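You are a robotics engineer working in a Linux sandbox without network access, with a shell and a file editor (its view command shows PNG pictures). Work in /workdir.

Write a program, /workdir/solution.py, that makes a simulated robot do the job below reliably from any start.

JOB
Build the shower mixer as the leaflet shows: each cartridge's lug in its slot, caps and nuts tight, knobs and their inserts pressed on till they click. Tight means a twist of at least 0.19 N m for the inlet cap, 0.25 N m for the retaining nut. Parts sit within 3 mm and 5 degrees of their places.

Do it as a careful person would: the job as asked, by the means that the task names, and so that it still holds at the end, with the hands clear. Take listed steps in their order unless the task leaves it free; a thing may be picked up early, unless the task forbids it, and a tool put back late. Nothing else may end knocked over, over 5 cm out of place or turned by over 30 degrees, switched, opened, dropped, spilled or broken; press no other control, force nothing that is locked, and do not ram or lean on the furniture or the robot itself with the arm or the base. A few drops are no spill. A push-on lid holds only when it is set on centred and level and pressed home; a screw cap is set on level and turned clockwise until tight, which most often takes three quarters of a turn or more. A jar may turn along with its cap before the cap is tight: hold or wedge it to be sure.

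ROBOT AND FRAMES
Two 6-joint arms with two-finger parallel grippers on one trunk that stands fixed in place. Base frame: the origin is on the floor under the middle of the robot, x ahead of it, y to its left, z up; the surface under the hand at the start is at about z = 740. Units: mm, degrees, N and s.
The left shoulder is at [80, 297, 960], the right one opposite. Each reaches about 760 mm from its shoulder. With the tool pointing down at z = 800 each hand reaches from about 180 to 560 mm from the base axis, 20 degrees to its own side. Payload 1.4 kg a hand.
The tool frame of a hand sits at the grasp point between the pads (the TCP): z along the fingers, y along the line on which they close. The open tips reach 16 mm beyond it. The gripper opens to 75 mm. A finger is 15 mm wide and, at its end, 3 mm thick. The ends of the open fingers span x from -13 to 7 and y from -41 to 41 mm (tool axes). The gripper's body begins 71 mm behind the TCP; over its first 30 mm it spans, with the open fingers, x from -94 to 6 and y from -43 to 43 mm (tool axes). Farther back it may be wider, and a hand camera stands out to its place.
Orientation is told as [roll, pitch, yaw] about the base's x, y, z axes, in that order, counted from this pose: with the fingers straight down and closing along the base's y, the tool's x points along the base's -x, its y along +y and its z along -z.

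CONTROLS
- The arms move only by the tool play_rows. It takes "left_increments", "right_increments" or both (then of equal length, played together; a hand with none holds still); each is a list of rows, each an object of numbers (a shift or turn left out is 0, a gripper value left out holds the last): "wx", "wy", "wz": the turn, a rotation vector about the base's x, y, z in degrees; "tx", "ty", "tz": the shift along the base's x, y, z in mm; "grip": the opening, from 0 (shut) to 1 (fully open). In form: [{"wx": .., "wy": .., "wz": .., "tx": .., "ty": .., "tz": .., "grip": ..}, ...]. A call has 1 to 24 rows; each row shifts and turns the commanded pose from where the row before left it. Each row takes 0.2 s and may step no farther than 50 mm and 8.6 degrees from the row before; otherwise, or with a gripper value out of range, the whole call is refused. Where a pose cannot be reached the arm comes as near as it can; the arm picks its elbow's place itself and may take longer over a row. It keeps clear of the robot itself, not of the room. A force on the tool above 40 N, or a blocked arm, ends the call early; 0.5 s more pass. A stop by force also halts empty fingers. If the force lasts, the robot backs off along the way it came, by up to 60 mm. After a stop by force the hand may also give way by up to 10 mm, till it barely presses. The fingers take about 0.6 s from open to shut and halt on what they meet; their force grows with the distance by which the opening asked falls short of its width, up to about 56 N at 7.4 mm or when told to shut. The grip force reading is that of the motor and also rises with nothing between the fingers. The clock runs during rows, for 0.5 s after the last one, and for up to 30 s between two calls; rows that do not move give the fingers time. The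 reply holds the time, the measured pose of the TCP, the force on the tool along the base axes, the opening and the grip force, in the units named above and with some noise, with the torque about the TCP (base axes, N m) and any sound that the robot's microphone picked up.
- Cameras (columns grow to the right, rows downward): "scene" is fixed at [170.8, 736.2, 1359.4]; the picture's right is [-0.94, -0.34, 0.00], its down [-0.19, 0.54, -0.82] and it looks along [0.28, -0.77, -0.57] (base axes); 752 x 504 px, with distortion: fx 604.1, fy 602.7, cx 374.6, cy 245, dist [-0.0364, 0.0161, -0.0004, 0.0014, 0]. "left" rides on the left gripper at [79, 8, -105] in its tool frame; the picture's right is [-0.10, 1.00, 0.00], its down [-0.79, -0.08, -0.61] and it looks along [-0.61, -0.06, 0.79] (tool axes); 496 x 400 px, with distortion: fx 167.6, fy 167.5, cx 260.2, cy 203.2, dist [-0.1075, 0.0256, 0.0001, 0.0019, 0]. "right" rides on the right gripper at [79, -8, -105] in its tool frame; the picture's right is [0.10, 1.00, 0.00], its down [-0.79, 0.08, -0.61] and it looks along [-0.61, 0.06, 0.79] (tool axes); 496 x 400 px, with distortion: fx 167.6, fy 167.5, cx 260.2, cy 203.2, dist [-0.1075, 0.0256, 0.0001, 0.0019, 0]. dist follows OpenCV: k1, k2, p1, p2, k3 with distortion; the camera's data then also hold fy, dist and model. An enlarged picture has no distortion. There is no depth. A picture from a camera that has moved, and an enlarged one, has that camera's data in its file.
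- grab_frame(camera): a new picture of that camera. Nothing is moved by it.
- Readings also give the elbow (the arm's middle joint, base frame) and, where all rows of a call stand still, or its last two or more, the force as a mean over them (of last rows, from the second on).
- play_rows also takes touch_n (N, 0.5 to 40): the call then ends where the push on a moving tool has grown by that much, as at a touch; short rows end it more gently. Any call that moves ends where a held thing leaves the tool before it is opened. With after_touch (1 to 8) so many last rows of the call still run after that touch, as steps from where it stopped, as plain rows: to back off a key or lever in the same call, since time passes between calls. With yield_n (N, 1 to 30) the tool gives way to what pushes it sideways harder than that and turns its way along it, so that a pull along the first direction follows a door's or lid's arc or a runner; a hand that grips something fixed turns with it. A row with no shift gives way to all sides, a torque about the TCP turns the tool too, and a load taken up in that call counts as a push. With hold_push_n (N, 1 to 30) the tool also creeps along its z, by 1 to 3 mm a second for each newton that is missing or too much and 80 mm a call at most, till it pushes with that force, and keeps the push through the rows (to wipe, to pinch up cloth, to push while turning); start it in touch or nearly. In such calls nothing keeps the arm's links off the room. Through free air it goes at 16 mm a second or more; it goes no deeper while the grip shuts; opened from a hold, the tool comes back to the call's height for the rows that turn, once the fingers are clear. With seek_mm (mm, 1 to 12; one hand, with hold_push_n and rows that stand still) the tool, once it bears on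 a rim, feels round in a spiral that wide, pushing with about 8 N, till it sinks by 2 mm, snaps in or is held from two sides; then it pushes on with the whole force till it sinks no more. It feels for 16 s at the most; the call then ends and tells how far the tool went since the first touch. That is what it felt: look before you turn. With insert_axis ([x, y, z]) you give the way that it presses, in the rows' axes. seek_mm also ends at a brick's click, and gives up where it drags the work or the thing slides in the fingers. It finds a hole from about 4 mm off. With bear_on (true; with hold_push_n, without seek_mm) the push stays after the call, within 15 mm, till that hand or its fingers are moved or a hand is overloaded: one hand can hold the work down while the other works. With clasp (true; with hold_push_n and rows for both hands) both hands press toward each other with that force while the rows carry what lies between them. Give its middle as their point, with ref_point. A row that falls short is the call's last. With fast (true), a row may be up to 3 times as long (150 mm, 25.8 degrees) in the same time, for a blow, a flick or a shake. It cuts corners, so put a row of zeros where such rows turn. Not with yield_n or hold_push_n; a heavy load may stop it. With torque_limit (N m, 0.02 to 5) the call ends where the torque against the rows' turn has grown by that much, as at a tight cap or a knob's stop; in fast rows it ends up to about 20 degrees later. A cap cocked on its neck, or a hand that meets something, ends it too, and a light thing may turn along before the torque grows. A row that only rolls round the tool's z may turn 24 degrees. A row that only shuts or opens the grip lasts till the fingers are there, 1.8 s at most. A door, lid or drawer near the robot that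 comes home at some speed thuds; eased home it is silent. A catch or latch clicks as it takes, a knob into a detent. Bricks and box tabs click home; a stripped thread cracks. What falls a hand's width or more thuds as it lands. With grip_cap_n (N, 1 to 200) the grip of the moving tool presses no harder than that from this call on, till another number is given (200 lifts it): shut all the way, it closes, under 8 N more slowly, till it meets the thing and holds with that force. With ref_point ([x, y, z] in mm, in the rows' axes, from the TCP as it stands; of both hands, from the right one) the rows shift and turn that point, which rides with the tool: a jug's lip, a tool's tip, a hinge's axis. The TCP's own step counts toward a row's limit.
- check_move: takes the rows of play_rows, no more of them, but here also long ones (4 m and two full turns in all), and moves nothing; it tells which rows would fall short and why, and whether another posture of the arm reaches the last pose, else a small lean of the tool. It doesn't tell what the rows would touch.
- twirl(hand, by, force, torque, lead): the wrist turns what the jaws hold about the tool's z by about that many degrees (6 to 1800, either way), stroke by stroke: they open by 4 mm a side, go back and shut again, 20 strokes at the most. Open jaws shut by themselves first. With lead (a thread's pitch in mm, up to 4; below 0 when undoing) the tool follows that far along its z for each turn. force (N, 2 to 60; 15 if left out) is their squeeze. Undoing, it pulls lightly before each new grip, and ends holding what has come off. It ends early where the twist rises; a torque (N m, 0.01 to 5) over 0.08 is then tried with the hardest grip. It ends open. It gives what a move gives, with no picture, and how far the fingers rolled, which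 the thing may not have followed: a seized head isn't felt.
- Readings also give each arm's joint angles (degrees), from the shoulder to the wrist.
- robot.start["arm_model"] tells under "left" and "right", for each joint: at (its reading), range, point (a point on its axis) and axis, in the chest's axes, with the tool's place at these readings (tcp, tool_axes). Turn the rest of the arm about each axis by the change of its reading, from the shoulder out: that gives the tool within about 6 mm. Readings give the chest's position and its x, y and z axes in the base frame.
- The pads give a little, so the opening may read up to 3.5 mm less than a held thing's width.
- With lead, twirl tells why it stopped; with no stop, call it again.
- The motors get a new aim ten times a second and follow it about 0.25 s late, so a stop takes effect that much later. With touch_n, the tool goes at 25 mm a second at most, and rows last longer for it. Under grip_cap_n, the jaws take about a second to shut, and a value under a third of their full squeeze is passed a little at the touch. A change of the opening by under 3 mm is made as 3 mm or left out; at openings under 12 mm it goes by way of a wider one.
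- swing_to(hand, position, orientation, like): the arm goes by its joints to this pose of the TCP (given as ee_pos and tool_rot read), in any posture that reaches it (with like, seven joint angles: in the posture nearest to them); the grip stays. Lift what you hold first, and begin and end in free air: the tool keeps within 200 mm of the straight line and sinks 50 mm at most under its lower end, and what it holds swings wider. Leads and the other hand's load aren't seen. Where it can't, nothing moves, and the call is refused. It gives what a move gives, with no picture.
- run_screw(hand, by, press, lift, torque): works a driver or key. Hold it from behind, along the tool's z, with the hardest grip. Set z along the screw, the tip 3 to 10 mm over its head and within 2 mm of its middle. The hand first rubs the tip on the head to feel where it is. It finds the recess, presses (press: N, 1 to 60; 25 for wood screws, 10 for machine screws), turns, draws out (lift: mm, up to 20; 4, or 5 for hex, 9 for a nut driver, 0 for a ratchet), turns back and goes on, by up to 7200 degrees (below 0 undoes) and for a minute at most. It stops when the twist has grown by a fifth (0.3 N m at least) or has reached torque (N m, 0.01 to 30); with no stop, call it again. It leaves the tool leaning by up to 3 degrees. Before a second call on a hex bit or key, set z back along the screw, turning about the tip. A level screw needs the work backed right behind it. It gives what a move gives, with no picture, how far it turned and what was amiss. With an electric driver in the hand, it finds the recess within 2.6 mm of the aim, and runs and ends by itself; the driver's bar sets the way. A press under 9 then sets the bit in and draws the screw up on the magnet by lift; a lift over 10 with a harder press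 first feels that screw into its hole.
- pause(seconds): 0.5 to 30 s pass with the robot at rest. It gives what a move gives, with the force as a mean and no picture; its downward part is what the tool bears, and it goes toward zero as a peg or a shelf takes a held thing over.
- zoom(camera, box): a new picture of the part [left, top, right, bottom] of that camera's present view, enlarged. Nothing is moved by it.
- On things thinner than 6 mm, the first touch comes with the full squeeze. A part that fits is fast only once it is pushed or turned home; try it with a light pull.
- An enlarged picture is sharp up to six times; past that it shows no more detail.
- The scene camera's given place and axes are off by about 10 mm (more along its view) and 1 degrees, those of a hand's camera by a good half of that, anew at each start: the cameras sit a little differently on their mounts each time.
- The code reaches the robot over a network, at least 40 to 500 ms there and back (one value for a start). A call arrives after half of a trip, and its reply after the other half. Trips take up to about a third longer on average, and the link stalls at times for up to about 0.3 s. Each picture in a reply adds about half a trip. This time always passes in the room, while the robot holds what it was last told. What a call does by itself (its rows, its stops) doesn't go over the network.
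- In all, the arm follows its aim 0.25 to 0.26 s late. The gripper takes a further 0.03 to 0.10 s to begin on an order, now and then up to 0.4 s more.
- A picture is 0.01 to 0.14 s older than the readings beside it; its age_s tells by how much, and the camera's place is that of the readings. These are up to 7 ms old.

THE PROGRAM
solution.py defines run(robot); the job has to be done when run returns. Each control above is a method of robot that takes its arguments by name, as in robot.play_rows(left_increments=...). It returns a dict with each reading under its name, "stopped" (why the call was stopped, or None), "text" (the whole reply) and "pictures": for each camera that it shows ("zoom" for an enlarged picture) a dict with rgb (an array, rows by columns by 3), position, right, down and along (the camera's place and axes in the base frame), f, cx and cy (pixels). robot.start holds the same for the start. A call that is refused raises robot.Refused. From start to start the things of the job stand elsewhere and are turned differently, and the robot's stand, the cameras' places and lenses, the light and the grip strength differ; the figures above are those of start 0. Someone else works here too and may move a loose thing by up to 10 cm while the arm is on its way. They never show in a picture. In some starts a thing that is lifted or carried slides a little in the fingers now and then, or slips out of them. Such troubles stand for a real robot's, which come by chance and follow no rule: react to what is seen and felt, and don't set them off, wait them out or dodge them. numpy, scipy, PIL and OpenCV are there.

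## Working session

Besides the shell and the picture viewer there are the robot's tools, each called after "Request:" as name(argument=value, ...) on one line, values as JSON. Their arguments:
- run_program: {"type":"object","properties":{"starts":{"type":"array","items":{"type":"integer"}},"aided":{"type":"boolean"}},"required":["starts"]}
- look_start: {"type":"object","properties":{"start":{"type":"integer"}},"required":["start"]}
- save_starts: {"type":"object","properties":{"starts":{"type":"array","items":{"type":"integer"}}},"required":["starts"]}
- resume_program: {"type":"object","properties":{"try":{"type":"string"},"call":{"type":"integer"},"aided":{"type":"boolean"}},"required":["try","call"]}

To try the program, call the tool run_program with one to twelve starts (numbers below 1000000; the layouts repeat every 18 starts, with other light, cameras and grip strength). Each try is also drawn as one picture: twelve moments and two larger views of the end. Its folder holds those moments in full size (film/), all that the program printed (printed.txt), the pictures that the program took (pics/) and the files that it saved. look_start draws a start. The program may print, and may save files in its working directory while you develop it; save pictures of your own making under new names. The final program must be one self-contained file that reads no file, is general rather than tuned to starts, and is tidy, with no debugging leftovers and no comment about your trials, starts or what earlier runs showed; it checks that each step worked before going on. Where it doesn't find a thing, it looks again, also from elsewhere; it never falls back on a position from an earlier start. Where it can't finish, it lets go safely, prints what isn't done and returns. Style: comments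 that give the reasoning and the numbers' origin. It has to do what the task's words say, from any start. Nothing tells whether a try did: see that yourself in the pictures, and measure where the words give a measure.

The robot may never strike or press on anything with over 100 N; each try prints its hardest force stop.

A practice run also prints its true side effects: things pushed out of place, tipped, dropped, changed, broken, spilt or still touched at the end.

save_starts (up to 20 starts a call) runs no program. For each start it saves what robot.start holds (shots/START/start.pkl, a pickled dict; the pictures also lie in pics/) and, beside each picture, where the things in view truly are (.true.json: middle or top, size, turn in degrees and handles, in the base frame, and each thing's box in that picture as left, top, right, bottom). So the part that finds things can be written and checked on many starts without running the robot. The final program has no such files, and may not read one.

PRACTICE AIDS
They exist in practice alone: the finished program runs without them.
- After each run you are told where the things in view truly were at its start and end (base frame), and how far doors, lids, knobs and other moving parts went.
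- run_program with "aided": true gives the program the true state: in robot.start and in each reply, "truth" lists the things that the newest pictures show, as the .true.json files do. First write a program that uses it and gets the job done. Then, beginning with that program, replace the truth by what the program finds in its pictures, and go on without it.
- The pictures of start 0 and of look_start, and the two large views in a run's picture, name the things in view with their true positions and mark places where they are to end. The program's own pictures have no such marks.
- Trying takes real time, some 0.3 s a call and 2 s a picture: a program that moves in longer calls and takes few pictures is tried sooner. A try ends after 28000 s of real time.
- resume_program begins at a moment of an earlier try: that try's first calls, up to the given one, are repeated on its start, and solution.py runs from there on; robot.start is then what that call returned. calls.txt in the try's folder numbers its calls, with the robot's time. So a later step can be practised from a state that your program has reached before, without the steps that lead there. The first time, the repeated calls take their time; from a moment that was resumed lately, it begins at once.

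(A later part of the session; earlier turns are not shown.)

```bash
cd /workdir; cat src/07_skills.py
```

```text
# ---------------------------------------------------------------------------------------------
# Handling the parts.
# ---------------------------------------------------------------------------------------------

class Moved(Trouble):
    """A loose part is not where it was."""

    def __init__(self):
        super().__init__("a part was not where it had been seen")
        log('MOVED')  #D


class Step:
    """A part's place on the mixer, as heights of its foot on the axis at y.

    At `rim` it first meets its place, at `caught` it has surely gone in, at `seat` it is home.
    `host` is the kind of part that it goes on, where that can stand a little off the axis.
    """

    def __init__(self, kind, y, rim, caught, seat, host=None, twist=None):
        self.kind, self.y, self.rim, self.caught, self.seat = kind, y, rim, caught, seat
        self.host, self.twist = host, twist

    def at(self, z):
        return np.array([0.0, self.y, z])


STEM_TOP = 106.3
# The leaflet's steps in its order. The heights follow from the parts' measures.
STEPS = [Step(VALVE, y, INLET_TOP, 53, 26) for y in (INLET_Y, -INLET_Y)]
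STEPS += [Step(FILTER, y, INLET_TOP, 53, 41) for y in (INLET_Y, -INLET_Y)]
STEPS += [Step(CAP, y, INLET_TOP, 55, 49.3, twist=0.19) for y in (INLET_Y, -INLET_Y)]
STEPS += [Step(THERMOSTAT, SEAT_Y, SEAT_TOP, 62, 26.3), Step(DIVERTER, -SEAT_Y, SEAT_TOP, 62, 38)]
STEPS += [Step(NUT, y, SEAT_TOP, 63, 57.4, twist=0.25) for y in (SEAT_Y, -SEAT_Y)]
STEPS += [Step(RING, SEAT_Y, STEM_TOP, 103, 70.3, THERMOSTAT)]
STEPS += [Step(SLEEVE, y, 70.1, 67, 48.5) for y in (SEAT_Y, -SEAT_Y)]
STEPS += [Step(PLATE, 0, 90.2, 88.5, 74.3, SLEEVE),
          Step(HEAT_KNOB, SEAT_Y, STEM_TOP, 105, 91, THERMOSTAT),
          Step(FLOW_KNOB, -SEAT_Y, STEM_TOP, 105, 91, DIVERTER),
          Step(RED_INSERT, SEAT_Y, 122.6, 121, 116, HEAT_KNOB),
          Step(BLUE_INSERT, -SEAT_Y, 117, 115.4, 110.4, FLOW_KNOB)]

ROUGHLY = (2, 2, 2.5)   # the errors allowed on the way to a place: out, aside and in height
# How far aside of where its place seems a part is aimed on each try. Pictures tell that to 0.4 mm.
AIMS = (0, 0, 0.8, -0.8, 1.6, -1.6)
# They tell its distance only to 1.2 mm, so it is set down twice that much short. The command
# goes on 5 mm below the touch, which on these soft joints presses with a few newtons.
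SHORT, PRESS = 2.5, 5
# The path (outward, aside, down) that then drags it over its place: out, back with a weave and a
# growing push, and to the middle again. The tool trails it by about 4 mm.
SWEEP = [(out, 0, 0) for out in np.linspace(1.5, 9, 6)]
SWEEP += [(9 - 1.5 * k, 2.5 * np.sin(k * np.pi / 2), 0.8 * k) for k in range(1, 9)]
SWEEP += [(out, 0, 6.4) for out in (-1, 1, 3, 5)]
# A closing spiral, which works a part that has caught on one side on into its place.
WIGGLE = [(r * np.cos(k * np.pi / 2), r * np.sin(k * np.pi / 2), 0)
          for k, r in enumerate(np.linspace(3, 0, 10))]
HOVER = 6           # the gap at which a part is lined up with its place
PUSHES = (16, 22, 28, 33, 37)   # push fits take up to 25 N, the joints' friction up to 12 more
CLICKING = (HEAT_KNOB, FLOW_KNOB, RED_INSERT, BLUE_INSERT)
SLOT = 180          # the way that both slots face: toward the robot
# The cartridges' lugs: their tops over the foot, their height, and one's corners from the axis.
LUG_TOP, LUG_HEIGHT = {THERMOSTAT: 37.0, DIVERTER: 25.5}, 6.3
LUG = corners_of((13, -2.5, 0), (16, 2.5, LUG_HEIGHT))
PITCH = 1.6         # of both threads: they sink 4.7 mm in three turns


class Fitter(Bench):
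    """The skills with which a part is fetched, set on, pressed or turned."""

    # Taking hold and letting go.

    def zero_in(self, hand, part, doubt):
        """A close look at a loose part, which also tells the hand its height over the table.

        Where something hides the part from here, the hand goes by the things around it.
        """
        cover = self.obstacles([part])
        if part.kind is not PLATE and share_shown(hand.view_from(hand.tool), part, cover) < 0.6:
            around = part.pose.p + corners_of((-90, -70, 0), (20, 70, 60))
            picture = hand.look(around)
            fit = hand.sight(picture, cover, Pose(), around.mean(0), spread_of(0.7, 0.2))
            log(' see around', fit.support, fit.count, fit.twist)  #D
            snap(picture, [(cover, fit.pose)], 'around')  #D
            if fit.support > SURE:
                hand.learn(fit)
            return True
        picture = hand.look(part.box(4 * doubt) if part.kind is not PLATE else
                            part.pose(corners_of((-40, -75, 0), (40, 75, 9))))
        fit = hand.sight(picture, part.kind.shape, part.pose, part.pose.p,
                         doubt_of(part.kind, doubt, 0.1), 3, cover)
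        log(' see', part.kind.name, fit.support, fit.twist)  #D
        snap(picture, [(part.kind.shape, fit.pose)], 'see %.2f' % fit.support)  #D
        if fit.support < SURE:
            return False
        part.pose = on_foot(hand.learn(fit), part.pose.p[2])
        return True

    def pick(self, move):
        """Takes a loose part from the table, looking again at each stage of the way."""
        hand, part, kind = move.hand, move.part, move.part.kind
        turn = move.first - (0 if kind.round else yaw_of(part.pose))

        def grasp(gap=0.0):
            yaw = turn + (0 if kind.round else yaw_of(part.pose))
            return grasp_pose(part.pose.p + gap * EZ, kind.hold, yaw, move.lean, move.beyond)

        hand.open(kind.opening)
        view = self.vantage(hand, part, move.first)
        self.travel(hand, view)
        if not self.review(hand, part.pose.p):
            raise Moved()
        self.travel(hand, hand.within_reach(grasp(kind.height - kind.hold + 25)))
        found = self.zero_in(hand, part, 5)
        if found:
            hand.go(grasp(10))
            found = self.zero_in(hand, part, 2)
        if found:
            hand.steer(grasp(5), ROUGHLY)
            hand.steer(grasp())
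            log(' down', grasp().twist_to(hand.tool), hand.force)  #D
            standing = part.pose if kind.tilt else upright(part.pose.p, yaw_of(grasp()))
            found = hand.shut(kind)
            log(' shut', hand.width, hand.reply[hand.side + '_gripper_force'])  #D
        self.loose.remove(part)
        if not found:
            hand.open(kind.opening)
            self.travel(hand, view)
            self.review(hand, part.pose.p)
            raise Moved()
        hand.load, hand.taken = part, hand.tool.R
        hand.held = hand.first_held = hand.tool.inverse() @ standing
        hand.held.p[1] = 0      # the fingers centre it
        self.rise(hand, 35)
        self.check_hold(hand)

    def check_hold(self, hand, picture=None):
        """Measures anew how the part sits in the fingers, since it may have slid or swung."""
        kind = hand.load.kind
        if not -5 < hand.width - kind.width < 3:
            raise Trouble(f"the {kind.name} has slipped out of the fingers")
        picture = picture or hand.look(Part(kind, hand.load_pose).box(8))
        tool, pivot = hand.tool, hand.load_pose(kind.hold * EZ)
        turn = np.kron(np.eye(2), tool.R)

        def fit_from(swing, spread, tries):
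            pose = hand.load_pose.moved(np.r_[0, 0, 0, swing * tool.R[:, 1]], pivot)
            return Fit([picture], kind.shape, pose, turn @ spread @ turn.T, pivot,
                       self.mixer()).search(tries).refine()

        # The pads let it move only in their plane. A change has to fit clearly better than none.
        fit = fit_from(0, spread_of((1, 0.5, 1), 0.05), 1)
        first = fit.support  #D
        for swing in (0, -20, 20, -40, 40):
            if swing == 0 or fit.support < SURE + 0.1:
                other = fit_from(swing, spread_of((4, 0.6, 4), (2, 8, 2)), 5)
                if other.support > fit.support + (0.1 if swing else 0.04):
                    fit = other
        log(' hold', first, fit.support, turn.T @ hand.load_pose.twist_to(fit.pose), hand.width)  #D
        if fit.support != first: snap(picture, [(kind.shape, fit.pose)], 'SLID')  #D
        if fit.support > SURE - 0.1:
            hand.held = tool.inverse() @ fit.pose

    def let_go(self, hand, kind, top):
        """Opens, and rises till the fingertips are over the height `top`."""
        if hand.width < 5:      # shut tips may have sunk into a bore, where opening wedges them
            self.rise(hand, 16)
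        hand.open(kind.opening)
        hand.load = None
        self.rise(hand, max(0, top + 28 - hand.tool.p[2]))

    def put_down(self, hand, spot, axes):
        """Sets what is held on the table, with the tool's axes as given."""
        part = hand.load

        def over(gap):
            return resting_pose(hand.held(part.kind.hull), spot + gap * EZ, axes)

        self.travel(hand, over(25))
        self.check_hold(hand)
        if hand.swung > 8:
            spot, axes = self.plan_levelling(hand, spot, axes)
            log(' LEVEL', hand.swung, spot)  #D
            self.travel(hand, over(25))
        hand.steer(over(14), ROUGHLY)
        hand.slide(over(-2), step=2.5, rest=1)
        pose = hand.load_pose
        log(' put', pose(part.kind.hull)[:, 2].min(), tilt_of(pose), hand.force)  #D
        self.let_go(hand, part.kind, pose(part.kind.hull)[:, 2].max())
        if tilt_of(pose) < 20:
            part.pose = on_foot(pose)
            self.loose.append(part)
        else:       # it was tipped, and has come to rest in its own way
            self.travel(hand, self.vantage(hand, Part(part.kind, Pose(spot)), hand.heading(spot)))
            self.review(hand, spot)

    def shift(self, move, spot):
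        log('SHIFT', move.part.kind.name, move.part.kind.tilt, move.part.pose.p, move.hand.side, move.lean, move.turn, move.first, move.last, move.strain, spot, 'beyond', move.beyond)  #D
        self.pick(move)
        self.put_down(move.hand, spot, tool_axes(move.last, move.lean + move.turn))

    def fetch(self, step):
        """Gets a part for this step into a hand that can put it on. Gives the move.

        Where no one hand reaches both ends, or only awkwardly, the part is set down between the
        arms first. Where another part stands in the way of the hand, that is moved.
        """
        goal = Pose(step.at(step.rim))
        for _ in range(16):
            if step.kind in self.missing():     # even with a twin at hand: it may be in the way
                self.look_for(step.kind)
            parts = [part for part in self.loose if part.kind.proper is step.kind]
            # Of two alike, the one further to that side is taken.
            part = max(parts, key=lambda part: part.pose.p[1] * np.sign(step.y))
            with suppress(Moved):
                if part.kind.tilt:
                    self.set_upright(part)
                    continue
                move = self.plan_move(part, goal)
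                # Leaning far ahead, the camera is too low to see into the place.
                direct = move.strain + 10 * (move.lean > 44)
                first_move, spot, strain = self.plan_shift(part, goal) if direct > 8 else NO_SHIFT
                if strain + 4 < direct:
                    self.shift(first_move, spot)
                elif direct < np.inf:
                    log('PICK', part.kind.name, part.pose.p, move.hand.side, move.lean, move.first, move.last, move.strain)  #D
                    self.pick(move)
                    return move
                else:
                    self.clear_way(part)
        raise Hopeless(f"the {step.kind.name} could not be picked up")

    def set_upright(self, part):
        move, spot = self.plan_righting(part)
        if move.strain < np.inf:
            self.shift(move, spot)
        else:
            self.clear_way(part)

    def clear_way(self, part):
        """Moves aside a neighbour that keeps the hands from a part.

        If none can be, the part may have been mistaken, and it is looked for anew.
        """
        log('CLEAR', part.kind.name, part.pose.p)  #D
        others = [other for other in self.loose if other is not part and not other.kind.tilt
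                  and np.linalg.norm(other.pose.p - part.pose.p) < 160]
        others.sort(key=lambda other: (self.plan_move(part, part.pose, [other]).strain == np.inf,
                                       np.linalg.norm(other.pose.p - part.pose.p)))
        for other in others:
            move, spot, strain = self.plan_shift(other, away=part.pose.p)
            if strain < np.inf:
                return self.shift(move, spot)
        self.loose.remove(part)
        self.mistaken.append(part)

    def clear_behind(self):
        """Brings forward what stands behind the body, before the growing mixer walls it in."""
        for part in list(self.loose):
            x, y, _ = part.pose.p
            behind = x > 40 and abs(y) < 175
            if behind and part in self.loose and part.kind is not THERMOSTAT and not part.kind.tilt:
                move, spot, strain = self.plan_shift(part)
                try:
                    if strain < np.inf:
                        self.shift(move, spot)
                except Trouble:     # it is looked for again when its turn comes
                    self.recover()

    def take_hold(self, hand, part, yaw, lean):
        """Grips a part that is on the mixer."""
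        kind = part.kind
        hand.open(kind.opening)
        hand.held = grasp_pose(np.zeros(3), kind.hold, 0, lean).inverse()
        self.travel(hand, hand.carrying(part.pose.p + 18 * EZ, yaw))
        self.fix_beside(hand, part)
        hand.steer(hand.carrying(part.pose.p + 6 * EZ, yaw), ROUGHLY)
        hand.steer(hand.carrying(part.pose.p, yaw))
        if not hand.shut(kind):
            raise Trouble(f"the {kind.name} is not between the fingers")

    # Setting a part on its place.

    @staticmethod
    def surroundings(foot, kind):
        """What a picture has to hold: the part, and enough of the mixer to place the camera."""
        half, middle = (115, 0) if kind is PLATE else (48, foot[1] - 12 * np.sign(foot[1]))
        return corners_of((-30, middle - half, max(foot[2] - 55, 15)),
                          (25, middle + half, foot[2] + min(kind.height, 40)))

    def fix_beside(self, hand, part):
        """Corrects the hand by a look at the mixer round a part, whose own edges are left out."""
        cover = shape_of([part], edges=False)
        return self.fix(hand, self.surroundings(part.pose.p, part.kind), cover)

    @staticmethod
    def check_swing(hand):
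        """The hand has room to lean about ten degrees otherwise than was planned."""
        if hand.swung > 10:
            raise Trouble(f"the {hand.load.kind.name} has swung round in the fingers")

    def look_at_place(self, hand):
        """One picture tells both where the mixer is and how the part sits in the fingers."""
        part = Part(hand.load.kind, hand.load_pose)
        picture = self.fix_beside(hand, part)
        self.check_hold(hand, picture)
        self.check_swing(hand)
        snap(picture, [(self.mixer(), Pose()), (part.kind.shape, hand.load_pose)], 'place')  #D
        return picture

    def line_up(self, hand, foot, yaw):
        """Holds the part just over a point, where the shoulder's arc will lower it onto it."""
        for look in range(4):
            arc = hand.rates(hand.held.p)[1]
            before = hand.load_pose.p
            goal = hand.carrying(foot + HOVER * arc / arc[2], yaw)
            hand.steer(goal, (1.2, 0.35, 2), hand.held.p, arc)
            # After more than a small correction, the joints' play may hide a new error.
            if look and np.linalg.norm(hand.load_pose.p - before) < 1:
                break
            self.look_at_place(hand)
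            log(' hover', hand.load_pose.p - foot - arc / arc[2] * (hand.load_pose.p - foot)[2], hand.load_pose.p[2] - foot[2], tilt_of(hand.load_pose))  #D

    def centre_of(self, hand, step, picture):
        """The point on the table under the place's true middle. Stems lean and sleeves float.

        The picture counts only across its line of sight, and only within the hosts' 2 mm of play.
        """
        hosts = [part for part in self.fitted if part.kind is step.host]
        others = [part for part in self.fitted if part not in hosts]
        cover, tops = shape_of([Part(step.kind, hand.load_pose)] + others), []
        for host in hosts:
            play = spread_of((0.6, 0.6, 0.3), (0.8, 0.8, 0.1))
            fit = Fit([picture], host.kind.shape, host.pose, play, host.pose.p, cover)
            fit.search().refine()
            top = host.pose(host.kind.height * EZ)
            across = unit(np.cross(top - picture.camera.p, EZ))
            shift = (fit.pose(host.kind.height * EZ) - top) @ across
            log(' host', fit.support, top, shift)  #D
            tops.append(top + shift * across if fit.support > SURE and abs(shift) < 2 else top)
        return np.mean(tops or [step.at(0)], axis=0) * (1, 1, 0)

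    def set_on(self, hand, step, yaw):
        """Gets the part started in its place. Gives the point under its axis.

        A picture tells the part's direction from the camera far better than its distance. So the
        part is set down short of its place and dragged over it. Where it has not dropped in, it
        ends well beyond, which a picture does tell.
        """
        entry = STEM_TOP if step.kind in (NUT, SLEEVE, PLATE) else step.rim
        self.check_swing(hand)
        self.travel(hand, hand.carrying(step.at(entry + 26), yaw))
        centre = self.centre_of(hand, step, self.look_at_place(hand))
        if step.kind is NUT:        # its hole clears the stem by under 4 mm
            self.line_up(hand, centre + entry * EZ, yaw)
            hand.slide(hand.carrying(centre + (step.rim + HOVER + 5) * EZ, yaw))
        inward = hand.inward(centre)
        across = np.cross(inward, EZ)
        for tries, aside in enumerate(AIMS):
            self.line_up(hand, centre + SHORT * inward + aside * across + step.rim * EZ, yaw)
            hand.sweep(hand.held.p, hand.load_pose.p[2] - step.rim + PRESS, SWEEP)
            frame = np.c_[-inward, np.cross(inward, EZ), EZ]  #D
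            log(' swept', (hand.load_pose.p - centre) @ frame, hand.lag, truth(step))  #D
            eye = self.fix_beside(hand, Part(step.kind, hand.load_pose)).camera.p
            # Across the line of sight, a part that is in lies under 1.5 mm beyond and above the
            # point where it has caught; one that has slid over its place, about 5 mm.
            beyond = unit(np.cross(hand.load_pose.p - eye, across))
            miss = hand.load_pose.p - centre - step.caught * EZ
            log(' SET', step.kind.name, aside, miss @ frame, 'beyond', miss @ beyond, hand.force, tilt_of(hand.load_pose), truth(step))  #D
            if miss @ beyond < 4.5:
                hand.sweep(hand.held.p, PRESS, WIGGLE)
                miss = hand.load_pose.p - centre - step.caught * EZ
                log(' WIG', miss @ frame, 'beyond', miss @ beyond, hand.force, tilt_of(hand.load_pose), peek(hand, step))  #D
                if miss @ beyond > 1 and step.kind in (VALVE, FILTER):
                    self.twist_in(hand, centre + (step.rim - 4) * EZ, yaw, min(3 + 3 * tries, 12))
                    miss = hand.load_pose.p - centre - step.caught * EZ
                    log(' TWIST', miss @ frame, 'beyond', miss @ beyond, hand.force, tilt_of(hand.load_pose), peek(hand, step))  #D
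                if miss @ beyond < 1.5:
                    return centre
            self.rise(hand, HOVER + 6)
        raise Trouble(f"the {step.kind.name} would not go into its place")

    def twist_in(self, hand, foot, yaw, force):
        """Valve and filter fit so closely that they can bind right at the mouth. Turning helps."""
        turns = np.r_[0:30:3, 30:-1:-3] * self.free_way(hand, yaw)
        hand.push([hand.carrying(foot, yaw + turn) for turn in turns], force, foot)

    def drop_in(self, hand, kind):
        """Lets a part fall down its bore. While it binds there, it is turned a little further."""
        foot = hand.load_pose.p + EZ
        way = self.free_way(hand, yaw_of(hand.tool))
        for turn in (2, 8, 8, 8, 8, 8, 8):
            self.swing(hand, foot, yaw_of(hand.tool) + way * turn, step=2, rest=1)
            hand.open(kind.width + 4)
            if not hand.shut(kind):
                log(' dropped', hand.width)  #D
                break
            log(' binds', hand.width)  #D

    def lower(self, hand, step, centre):
        """Takes a loosely fitting part as far down as the fingers can go with it."""
        hand.slide(hand.carrying(centre + (step.seat + 1) * EZ, yaw_of(hand.tool)), rest=1)
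        log(' lowered', hand.load_pose.p, hand.force)  #D

    def press(self, hand, step, centre, depth, forces=PUSHES):
        """Pushes the part in the fingers ever harder till it clicks or is down to a depth."""
        yaw = yaw_of(hand.tool)
        for force in forces:
            z = hand.load_pose.p[2]
            heights = np.linspace(z, min(z, depth), max(4, int((z - depth) / 3)))
            poses = [hand.carrying(centre + height * EZ, yaw) for height in heights]
            hand.push(poses, force, centre)
            log(' push', force, hand.load_pose.p - centre, hand.force, hand.clicked, hand.width, truth(step))  #D
            if hand.clicked if step.kind in CLICKING else hand.load_pose.p[2] < depth + 2.5:
                break

    def touch(self, point, over, gap=0.0):
        """Sets the fingertips, `gap` apart, on a point, slowly from `over` it. Gives the hand."""
        hand = self.nearer_hand(point)
        poses = [Pose(point - axes @ TIP_EDGES[0], axes)
                 for axes in (tool_axes(hand.heading(point), lean) for lean in range(25, 47, 3))]
        pose = next((pose for pose in poses if hand.reaches(hand.angles_for(pose), 38)), poses[-1])
        hand.open(gap, grip_cap_n=10)
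        self.travel(hand, pose.shifted((over + 12) * EZ))
        self.fix(hand, self.surroundings(point, CAP))
        hand.steer(pose.shifted(over * EZ), (0.8, 0.8, 2))
        hand.slide(pose.shifted(-2 * EZ), step=2)
        return hand

    # Turning.

    @staticmethod
    def free_way(hand, yaw):
        """Which way round the wrist has more room to turn from this yaw: 1 or -1."""
        return 1 if wrap(hand.heading(hand.tool.p) - yaw) > 0 else -1

    def swing(self, hand, foot, yaw, step=5.0, **options):
        """Turns the hand about the upright through a foot. Gives why it stopped."""
        start = yaw_of(hand.tool)
        yaws = np.linspace(start, yaw, int(abs(yaw - start) / step) + 2)
        return hand.follow([hand.carrying(foot, yaw) for yaw in yaws], **options)

    def regrip(self, hand, kind, foot, yaw):
        hand.open(kind.opening)
        self.swing(hand, foot, yaw, step=7.5)
        if not hand.shut(kind):
            raise Trouble(f"the {kind.name} is not between the fingers")

    def tighten(self, step, part):
        """Screws a cap or nut down stroke by stroke. Tells whether it is tight.

        A stop a little over the twist asked for tells that the thread has bottomed. It counts
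        only when a new grip, with twice that twist, hardly turns it further; or, where the
        fingers slip at so much, when the lesser twist twice fails to.
        """
        hand, lean, first, last = self.plan_turning(part)
        log('TURN', hand.side, lean, first, last)  #D
        part.pose = Pose(step.at(part.pose.p[2]))
        self.take_hold(hand, part, first, lean)
        z, turned, bottomed, balks, tight = part.pose.p[2], 0.0, False, 0, False
        while not tight and turned < 1800:
            before = yaw_of(hand.tool)
            stopped = self.swing(hand, step.at(z - 1), last, step=3 if bottomed else 4.5, rest=2,
                                 torque_limit=step.twist * (2.1 if bottomed else 1.25))
            stroke = before - yaw_of(hand.tool)
            log('  stroke', stroke, turned + stroke, hand.load_pose.p, hand.torque, stopped and stopped[:30])  #D
            balked = bool(stopped) and stroke < 30
            balks += balked
            tight = balked and (bottomed or balks > 1)
            turned, bottomed = turned + max(stroke, 20), bool(stopped)
            z = max(step.seat, z - PITCH * stroke / 360)
            if not tight:
                self.regrip(hand, step.kind, step.at(z), first - 20 * bottomed)
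        self.let_go(hand, step.kind, z + step.kind.height if step.kind is CAP else STEM_TOP)
        return tight

    def find_lug(self, hand, step, z):
        """Looks at a cartridge in its bore. Gives its foot's height and where its lug points."""
        part = Part(step.kind, Pose(step.at(z)))
        picture = self.fix(hand, self.surroundings(part.pose.p + 15 * EZ, step.kind),
                           shape_of([part], edges=False))
        pose = Fit([picture], step.kind.shape, part.pose, spread_of((0.5, 0.5, 3), (1, 1, 0.1)),
                   step.at(SEAT_TOP), self.mixer()).search().refine().pose
        # Brass is up to 0.36 redder than the wood, the orange lug 0.5 or more.
        tints = picture.tints() - picture.wood
        orange = np.clip((tints[..., 0] - 0.3) / 0.15, 0, 1) * (tints[..., 1] > 0.25)
        lug = LUG + (LUG_TOP[step.kind] - LUG_HEIGHT) * EZ
        angles, shares = np.arange(-180, 180), []
        for angle in angles:
            corners = picture.pixels(pose(upright(np.zeros(3), angle)(lug)))
            outline = cv2.convexHull(np.int32(16 * corners))
            inside = cv2.fillConvexPoly(np.zeros(orange.shape, np.uint8), outline, 1, shift=4) > 0
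            shares.append(orange[inside].sum() / (inside.sum() + 1))
        weights = np.maximum(np.array(shares) - max(shares) + 0.15, 0)
        x, y = weights @ np.c_[np.cos(np.radians(angles)), np.sin(np.radians(angles))]
        if max(shares) < 0.25:      # it is behind the cartridge
            x, y, _ = pose.p - picture.camera.p
        snap(picture, [(step.kind.shape, pose)], 'lug')  #D
        stash(picture, hand, 'lug', step=STEPS.index(step), truth=truth(step))  #D
        log(' lug', np.degrees(np.arctan2(y, x)), max(shares), pose.p, hand.load_pose.p[2], truth(step))  #D
        return pose.p[2], np.degrees(np.arctan2(y, x))

    def seat_cartridge(self, step, part):
        """Turns a cartridge in its bore till the lug is over the slot, then pushes it home."""
        hand, lean, first, last = self.plan_turning(part)
        log('TURN', hand.side, lean, first, last)  #D
        z, forces, force = part.pose.p[2], iter(PUSHES[1:]), None
        part.pose = Pose(step.at(z))
        # The camera sees the lug best at yaw 0, and the arm pushes best straight ahead.
        best = np.clip(hand.heading(step.at(0)) / 2, last, first)
        self.take_hold(hand, part, best, lean)
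        for _ in range(20):
            z, lug = self.find_lug(hand, step, z)
            turn, yaw = wrap(SLOT - lug), yaw_of(hand.tool)
            if force and z < step.seat + 3.2:
                break
            if abs(turn) < 2 or z < step.seat + LUG_HEIGHT - 1.3:
                force, before = next(forces, None), hand.load_pose.p[2]
                if force is None:
                    break
                self.press(hand, step, step.at(0), step.seat, [force])
                z = max(step.seat, z + hand.load_pose.p[2] - before)
                continue
            z = max(z, step.seat + LUG_HEIGHT + 4)      # so as not to drag the lug over the rim
            if abs(yaw + turn - best) > 15 or not last <= yaw + turn <= first:
                yaw = np.clip(best - turn, last, first)
                self.regrip(hand, step.kind, step.at(z), yaw)
            self.swing(hand, step.at(z), np.clip(yaw + turn, last, first), step=4, rest=1)
        self.let_go(hand, step.kind, STEM_TOP + 10)
```

```bash
cd /workdir; cat dev/dbg.py; cat dev/exp_filter.py; cat dev/ov.sh dev/st.sh; ls runs | tail -30
```

```text
# ---- development hooks (never part of the final program)
import pickle, time, sys, types
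LOG = open('log.txt', 'w'); T0 = time.process_time(); RESUME = STOP = None
class G: robot = None; shots = 0; miss = False; stash = 0
def log(*a):
    print(*[np.round(np.asarray(x, float), 2).tolist() if isinstance(x, (np.ndarray, float, np.floating)) else x for x in a], file=LOG, flush=True)
class Spy:
    def __init__(s, robot): s.robot, s.start, s.n, s.last, s.t, s.Refused = robot, robot.start, 0, [], 0, robot.Refused
    def __getattr__(s, name):
        def call(**k):
            s.n += 1; r = getattr(s.robot, name)(**k); s.t = r.get('time_s', s.t)
            if name == 'play_rows':
                fr, names = sys._getframe(2), []
                while fr and len(names) < 7: names.append(fr.f_code.co_name); fr = fr.f_back
                with open('trace.pkl', 'ab') as f: pickle.dump((s.n, names, k, {a: v for a, v in r.items() if a not in ('pictures', 'truth', 'text')}), f)
            if r.get('truth'): s.last = r['truth']
            odd = [l for l in r.get('text', '').split('\n') if 'heard' in l or 'short' in l or 'slid' in l or 'left the' in l or 'leant' in l]
            if odd: log('   TEXT', s.n, ' '.join(odd)[:250])
            return r
        return call
def spy(robot): G.robot = Spy(robot); return G.robot
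def truth(step):
    c = [t for t in G.robot.last if t['name'] in step.kind.name]
    return 'T ' + ' '.join('%s/%s/%s' % ([int(t['centre'][0]), int(t['centre'][1]), t['foot_top_z'][0] - 740], t['yaw'], t['tilt']) for t in c if t['foot_top_z'][0] > 745 or t['tilt'] > 3)
def peek(hand, step):
    G.robot.zoom(camera=hand.side, box=[150, 120, 370, 300]); return truth(step)
def give_up(job, step, part):
    log('GIVE UP', step.kind.name, truth(step))
    if sum(p.kind.proper is step.kind for p in job.loose + job.fitted) >= sum(s.kind is step.kind for s in STEPS): job.loose.remove(next(p for p in job.loose if p.kind.proper is step.kind))
    job.unfinished = []; job.fitted.append(part or Part(step.kind, Pose(step.at(step.seat))))
def pick_ck(robot):
    def gap(path):
        d = pickle.load(open(path, 'rb')); return sum(np.linalg.norm(h['reading'][1] - robot.start[h['side'] + '_ee_pos']) for h in d['hands'])
    return min(RESUME.split(), key=gap)
def snap(pic, shapes, name):
    im = cv2.convertScaleAbs(np.ascontiguousarray(pic.rgb[:, :, ::-1]), alpha=1.3)
    for sh, pose in shapes:
        pts = pose(sh.edges(pose.inverse()(pic.camera.p), 1.5)[0])
        for u in pic.pixels(pts[pic.shows(pts)]): cv2.circle(im, (int(u[0] * 16), int(u[1] * 16)), 8, (255, 255, 0), -1, cv2.LINE_AA, 4)
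    G.shots += 1; im = cv2.rotate(im, cv2.ROTATE_180); cv2.putText(im, '%d %s' % (G.shots, name), (4, 22), 0, .8, (0, 255, 0), 2, cv2.LINE_AA)
    cv2.imwrite('s%03d.jpg' % G.shots, im); log('    [s%d]' % G.shots)
def stash(p, h, tag, **extra):
    with open('stash.pkl', 'ab') as f:
        pickle.dump(dict(rgb=cv2.imencode('.png', p.rgb.astype(np.uint8))[1], f=p.f, cx=p.centre[0], cy=p.centre[1], cam=(p.camera.p, p.camera.R), tool=((p.camera @ h.mount.inverse()).p, (p.camera @ h.mount.inverse()).R), side=h.side, tag=tag, w=h.width, wood=p.wood, all=G.robot.last, **extra), f)
def _pack(v):
    if isinstance(v, Pose): return ('@pose', v.p, v.R)
    if isinstance(v, Part): return ('@part', v.kind.name, v.pose.p, v.pose.R, v.kind.tilt)
    if isinstance(v, list): return [_pack(x) for x in v]
    return v
def _unpack(v):
    if isinstance(v, tuple) and isinstance(v[0], str):
        return Pose(*v[1:]) if v[0] == '@pose' else Part(next(k for s in STEPS for k in [s.kind] + s.kind.falls if k.name == v[1] and k.tilt == (v[4:] or (0,))[0]), Pose(*v[2:4]))
    return [_unpack(x) for x in v] if isinstance(v, list) else v
def checkpoint(job):
    k = len(job.fitted)
    pickle.dump(dict(n=G.robot.n, hands=[{a: _pack(v) for a, v in h.__dict__.items() if a != 'robot' and a != 'reply'} for h in job.hands], loose=_pack(job.loose), fitted=_pack(job.fitted), leaflet=_pack(job.leaflet), busy=job.busy and job.busy.side), open('ck%d.pkl' % k, 'wb'))
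    if k == STOP: raise RuntimeError('dev stop')
    log('=== STEP', k, STEPS[k].kind.name, 'call', G.robot.n, 'time', G.robot.t, 'cpu', time.process_time() - T0)
def restore(path, robot=None):
    d = pickle.load(open(path, 'rb')); job = Job.__new__(Job); job.hands = []
    for st in d['hands']:
        h = Hand.__new__(Hand); h.__dict__.update({k: _unpack(v) for k, v in st.items()}); h.robot = robot; h.clicked = False; h.stand, h.errors[18:] = h.stand.moved(h.errors[18:], np.zeros(3)), 0; job.hands.append(h)
    job.unseen, job.mistaken, job.unfinished, job.leaflet = [], [], [], _unpack(d.get('leaflet', Pose(110 * EX)))
    job.loose, job.fitted = _unpack(d['loose']), _unpack(d['fitted']); job.busy = next((h for h in job.hands if h.side == d['busy']), None)
    if robot: robot.n = d['n']
    return job
_do = Job.do
def _guarded(self, step):
    try: _do(self, step)
    except Exception:
        import traceback; log('CRASH', traceback.format_exc()[-700:]); G.crashes = getattr(G, 'crashes', 0) + 1
        if G.crashes > 3: raise
        with suppress(Exception): self.recover()
        give_up(self, step, None)
Job.do = _guarded
def dev_run(robot):
    robot = spy(robot)
    try:
        if robot.start['time_s'] > 5: job = restore(pick_ck(robot), robot); job.survey = lambda: None; job.build()
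        else: Job(robot).build()
        log('ALL DONE', G.robot.n, G.robot.t)
    except Exception:
        import traceback; log('END', traceback.format_exc())

def dev_run(robot):
    robot = spy(robot); job = restore(pick_ck(robot), robot)
    try:
        for k in (2, 3):
            log('=== STEP', k); step = STEPS[k]
            move = job.fetch(step); hand = move.hand
            centre = job.set_on(hand, step, move.last)
            foot = hand.load_pose.p
            for n in range(7 if k == 2 else 1):
                hand.open(FILTER.opening); t = peek(hand, step); log('released', n, t)
                z = [x['foot_top_z'][0] - 740 for x in G.robot.last if x['name'] == 'inlet filter' and abs(x['centre'][1] - 40 - step.y) < 60 and x['foot_top_z'][0] > 760]
                if not z or z[0] < 44 or k == 3: break
                hand.shut(FILTER); job.swing(hand, foot, yaw_of(hand.tool) - 5, step=2, rest=1); log(' turned', peek(hand, step))
            job.let_go(hand, FILTER, 66); log('up', peek(hand, step))
            point = step.at(INLET_TOP); axes = tool_axes(hand.heading(point), 35)
            touch = Pose(point - axes @ (7, 0, 16), axes)
            hand.play_rows([{"grip": 0.0}], grip_cap_n=10)
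            hand.go(touch.shifted(18 * EZ)); job.fix(hand, job.surroundings(step.at(50), FILTER))
            hand.steer(touch.shifted(12 * EZ), (0.8, 0.5, 2))
            for z in np.arange(9, -4, -1.5):
                hand.slide(touch.shifted(z * EZ), step=0.8, rest=1); log(' at', z, hand.tool((7, 0, 16)) - point, peek(hand, step))
            job.rise(hand, 8); log('off', peek(hand, step))
            job.rise(hand, 30)
            job.fitted.append(Part(FILTER, Pose(step.at(41))))
    except Exception:
        import traceback; log('END', traceback.format_exc())
#!/bin/bash
for r in runs/$1_*; do echo "## $r"; grep -a -E 'GIVE UP|CRASH|TROUBLE|ALL DONE|leant|MOVED|^END|Hopeless|missing \[.+\]|LEVEL|CLEAR|UNSTEER|anew|SHIFT' $r/log.txt | grep -v '  STOP' | cut -c1-${W:-150}; done
#!/bin/bash
# st.sh RUN step [filter]
awk "/=== STEP $2 /,/=== STEP $(($2+1)) /" runs/$1/log.txt | grep -a -v -E "${3:-^ +\[s|   steered| hold| fix| see | hover|STOP|TEXT| swept| down| shut}" | sed 's/ T $//' | cut -c1-${W:-140}; echo
063_start17
064_start15
065_start17
066_start9
067_start7
068_start13
069_start24
069_start26
069_start28
069_start29
069_start30
069_start31
069_start32
070_start0
071_start19
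071_start21
071_start22
071_start23
071_start33
071_start48
071_start49
072_start34
072_start35
072_start36
072_start38
072_start43
072_start45
072_start67
073_start43
074_start23
```

```bash
cd /workdir; grep -n -E "FILTER|VALVE|CAP\b|INLET_" src/03_models.py | head -30; W=200 dev/st.sh 073_start43 2; W=200 dev/st.sh 073_start43 3;  W=200 dev/st.sh 074_start23 2; W=200 dev/st.sh 074_start23 3
```

```text
8:INLET_Y, INLET_TOP, INLET_BORE = 94.0, 55.8, 8.6
10:PIPE_CAP = np.array([-40.8, INLET_Y, 34.5])     # the red one; the blue one is its mirror image
18:    body.lathe([(9.95, -INLET_Y, INLET_Y)], at=(0, 0, PIPE_CAP[2]), axis=EY)
20:        body.lathe([(13.4, 22, 50), (10.8, 50, INLET_TOP)], [(INLET_BORE, INLET_TOP)],
21:                   at=(0, side * INLET_Y, 0))
24:        pipe = (0, side * INLET_Y, PIPE_CAP[2])
97:VALVE = Kind("check valve", [(8.05, 0.9, 14.3)], [(5.55, 15), (8.1, 4.05), (8.1, 5.55)],
99:FILTER = Kind("inlet filter", [(7.9, 0.65, 12.6)], [(6.4, 13.65)],
101:CAP = Kind("inlet cap", [(14.7, 0, 19.25)], [(14.7, 6.75), (11.4, 0)], (8, 19.25), BRASS, 7)
131:for _kind, _tilts in ((FILTER, [90]), (RING, [90]), (THERMOSTAT, [90]), (DIVERTER, [90]),
132:                      (CAP, [90, 180]), (NUT, [90, 180]), (SLEEVE, [90, 180]),
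136:VALVE.falls = [VALVE.fallen(tilt, [(-0.2, -0.05)] * 2) for tilt in (90, 180)]   # a white flank
137:VALVE.falls[1].patch = VALVE.patch      # only the colour of its top tells which way up it is

=== STEP 3 inlet filter call 186 time 0 cpu 0.13
PICK inlet filter [67.62, -138.87, 0.0] right 30 -19.46 21.36 1.82
 SET inlet filter 0 [-0.14, 0.18, -0.81] beyond -0.76 [-2.3, -1.6, 3.6] 0.71 T [520, 84, 42.0]/-68.0/2 [520, -103, 51.0]/97.0/1
 WIG [0.08, 0.44, -0.68] beyond -0.53 [-2.7, -1.4, 3.8] 0.95 T [520, 84, 42.0]/-68.0/2 [520, -103, 51.0]/97.0/1
 dropped 0.0
 depth 0.57 [0.0, -94.0, 42.5] T [520, 84, 42.0]/-68.0/2 [520, -104, 41.0]/94.0/6
END Traceback (most recent call last):
  File "solution.py", line 2527, in dev_run
    if robot.start['time_s'] > 5: job = restore(pick_ck(robot), robot); job.survey = lambda: None; job.build()
                                                                                                   ~~~~~~~~~^^
  File "solution.py", line 2423, in build
    checkpoint(self)  #D
    ~~~~~~~~~~^^^^^^
  File "solution.py", line 2505, in checkpoint
                  ^^^^^^^^^^^^^^^^^^^^^^^^^^^^^^
RuntimeError: dev stop
```

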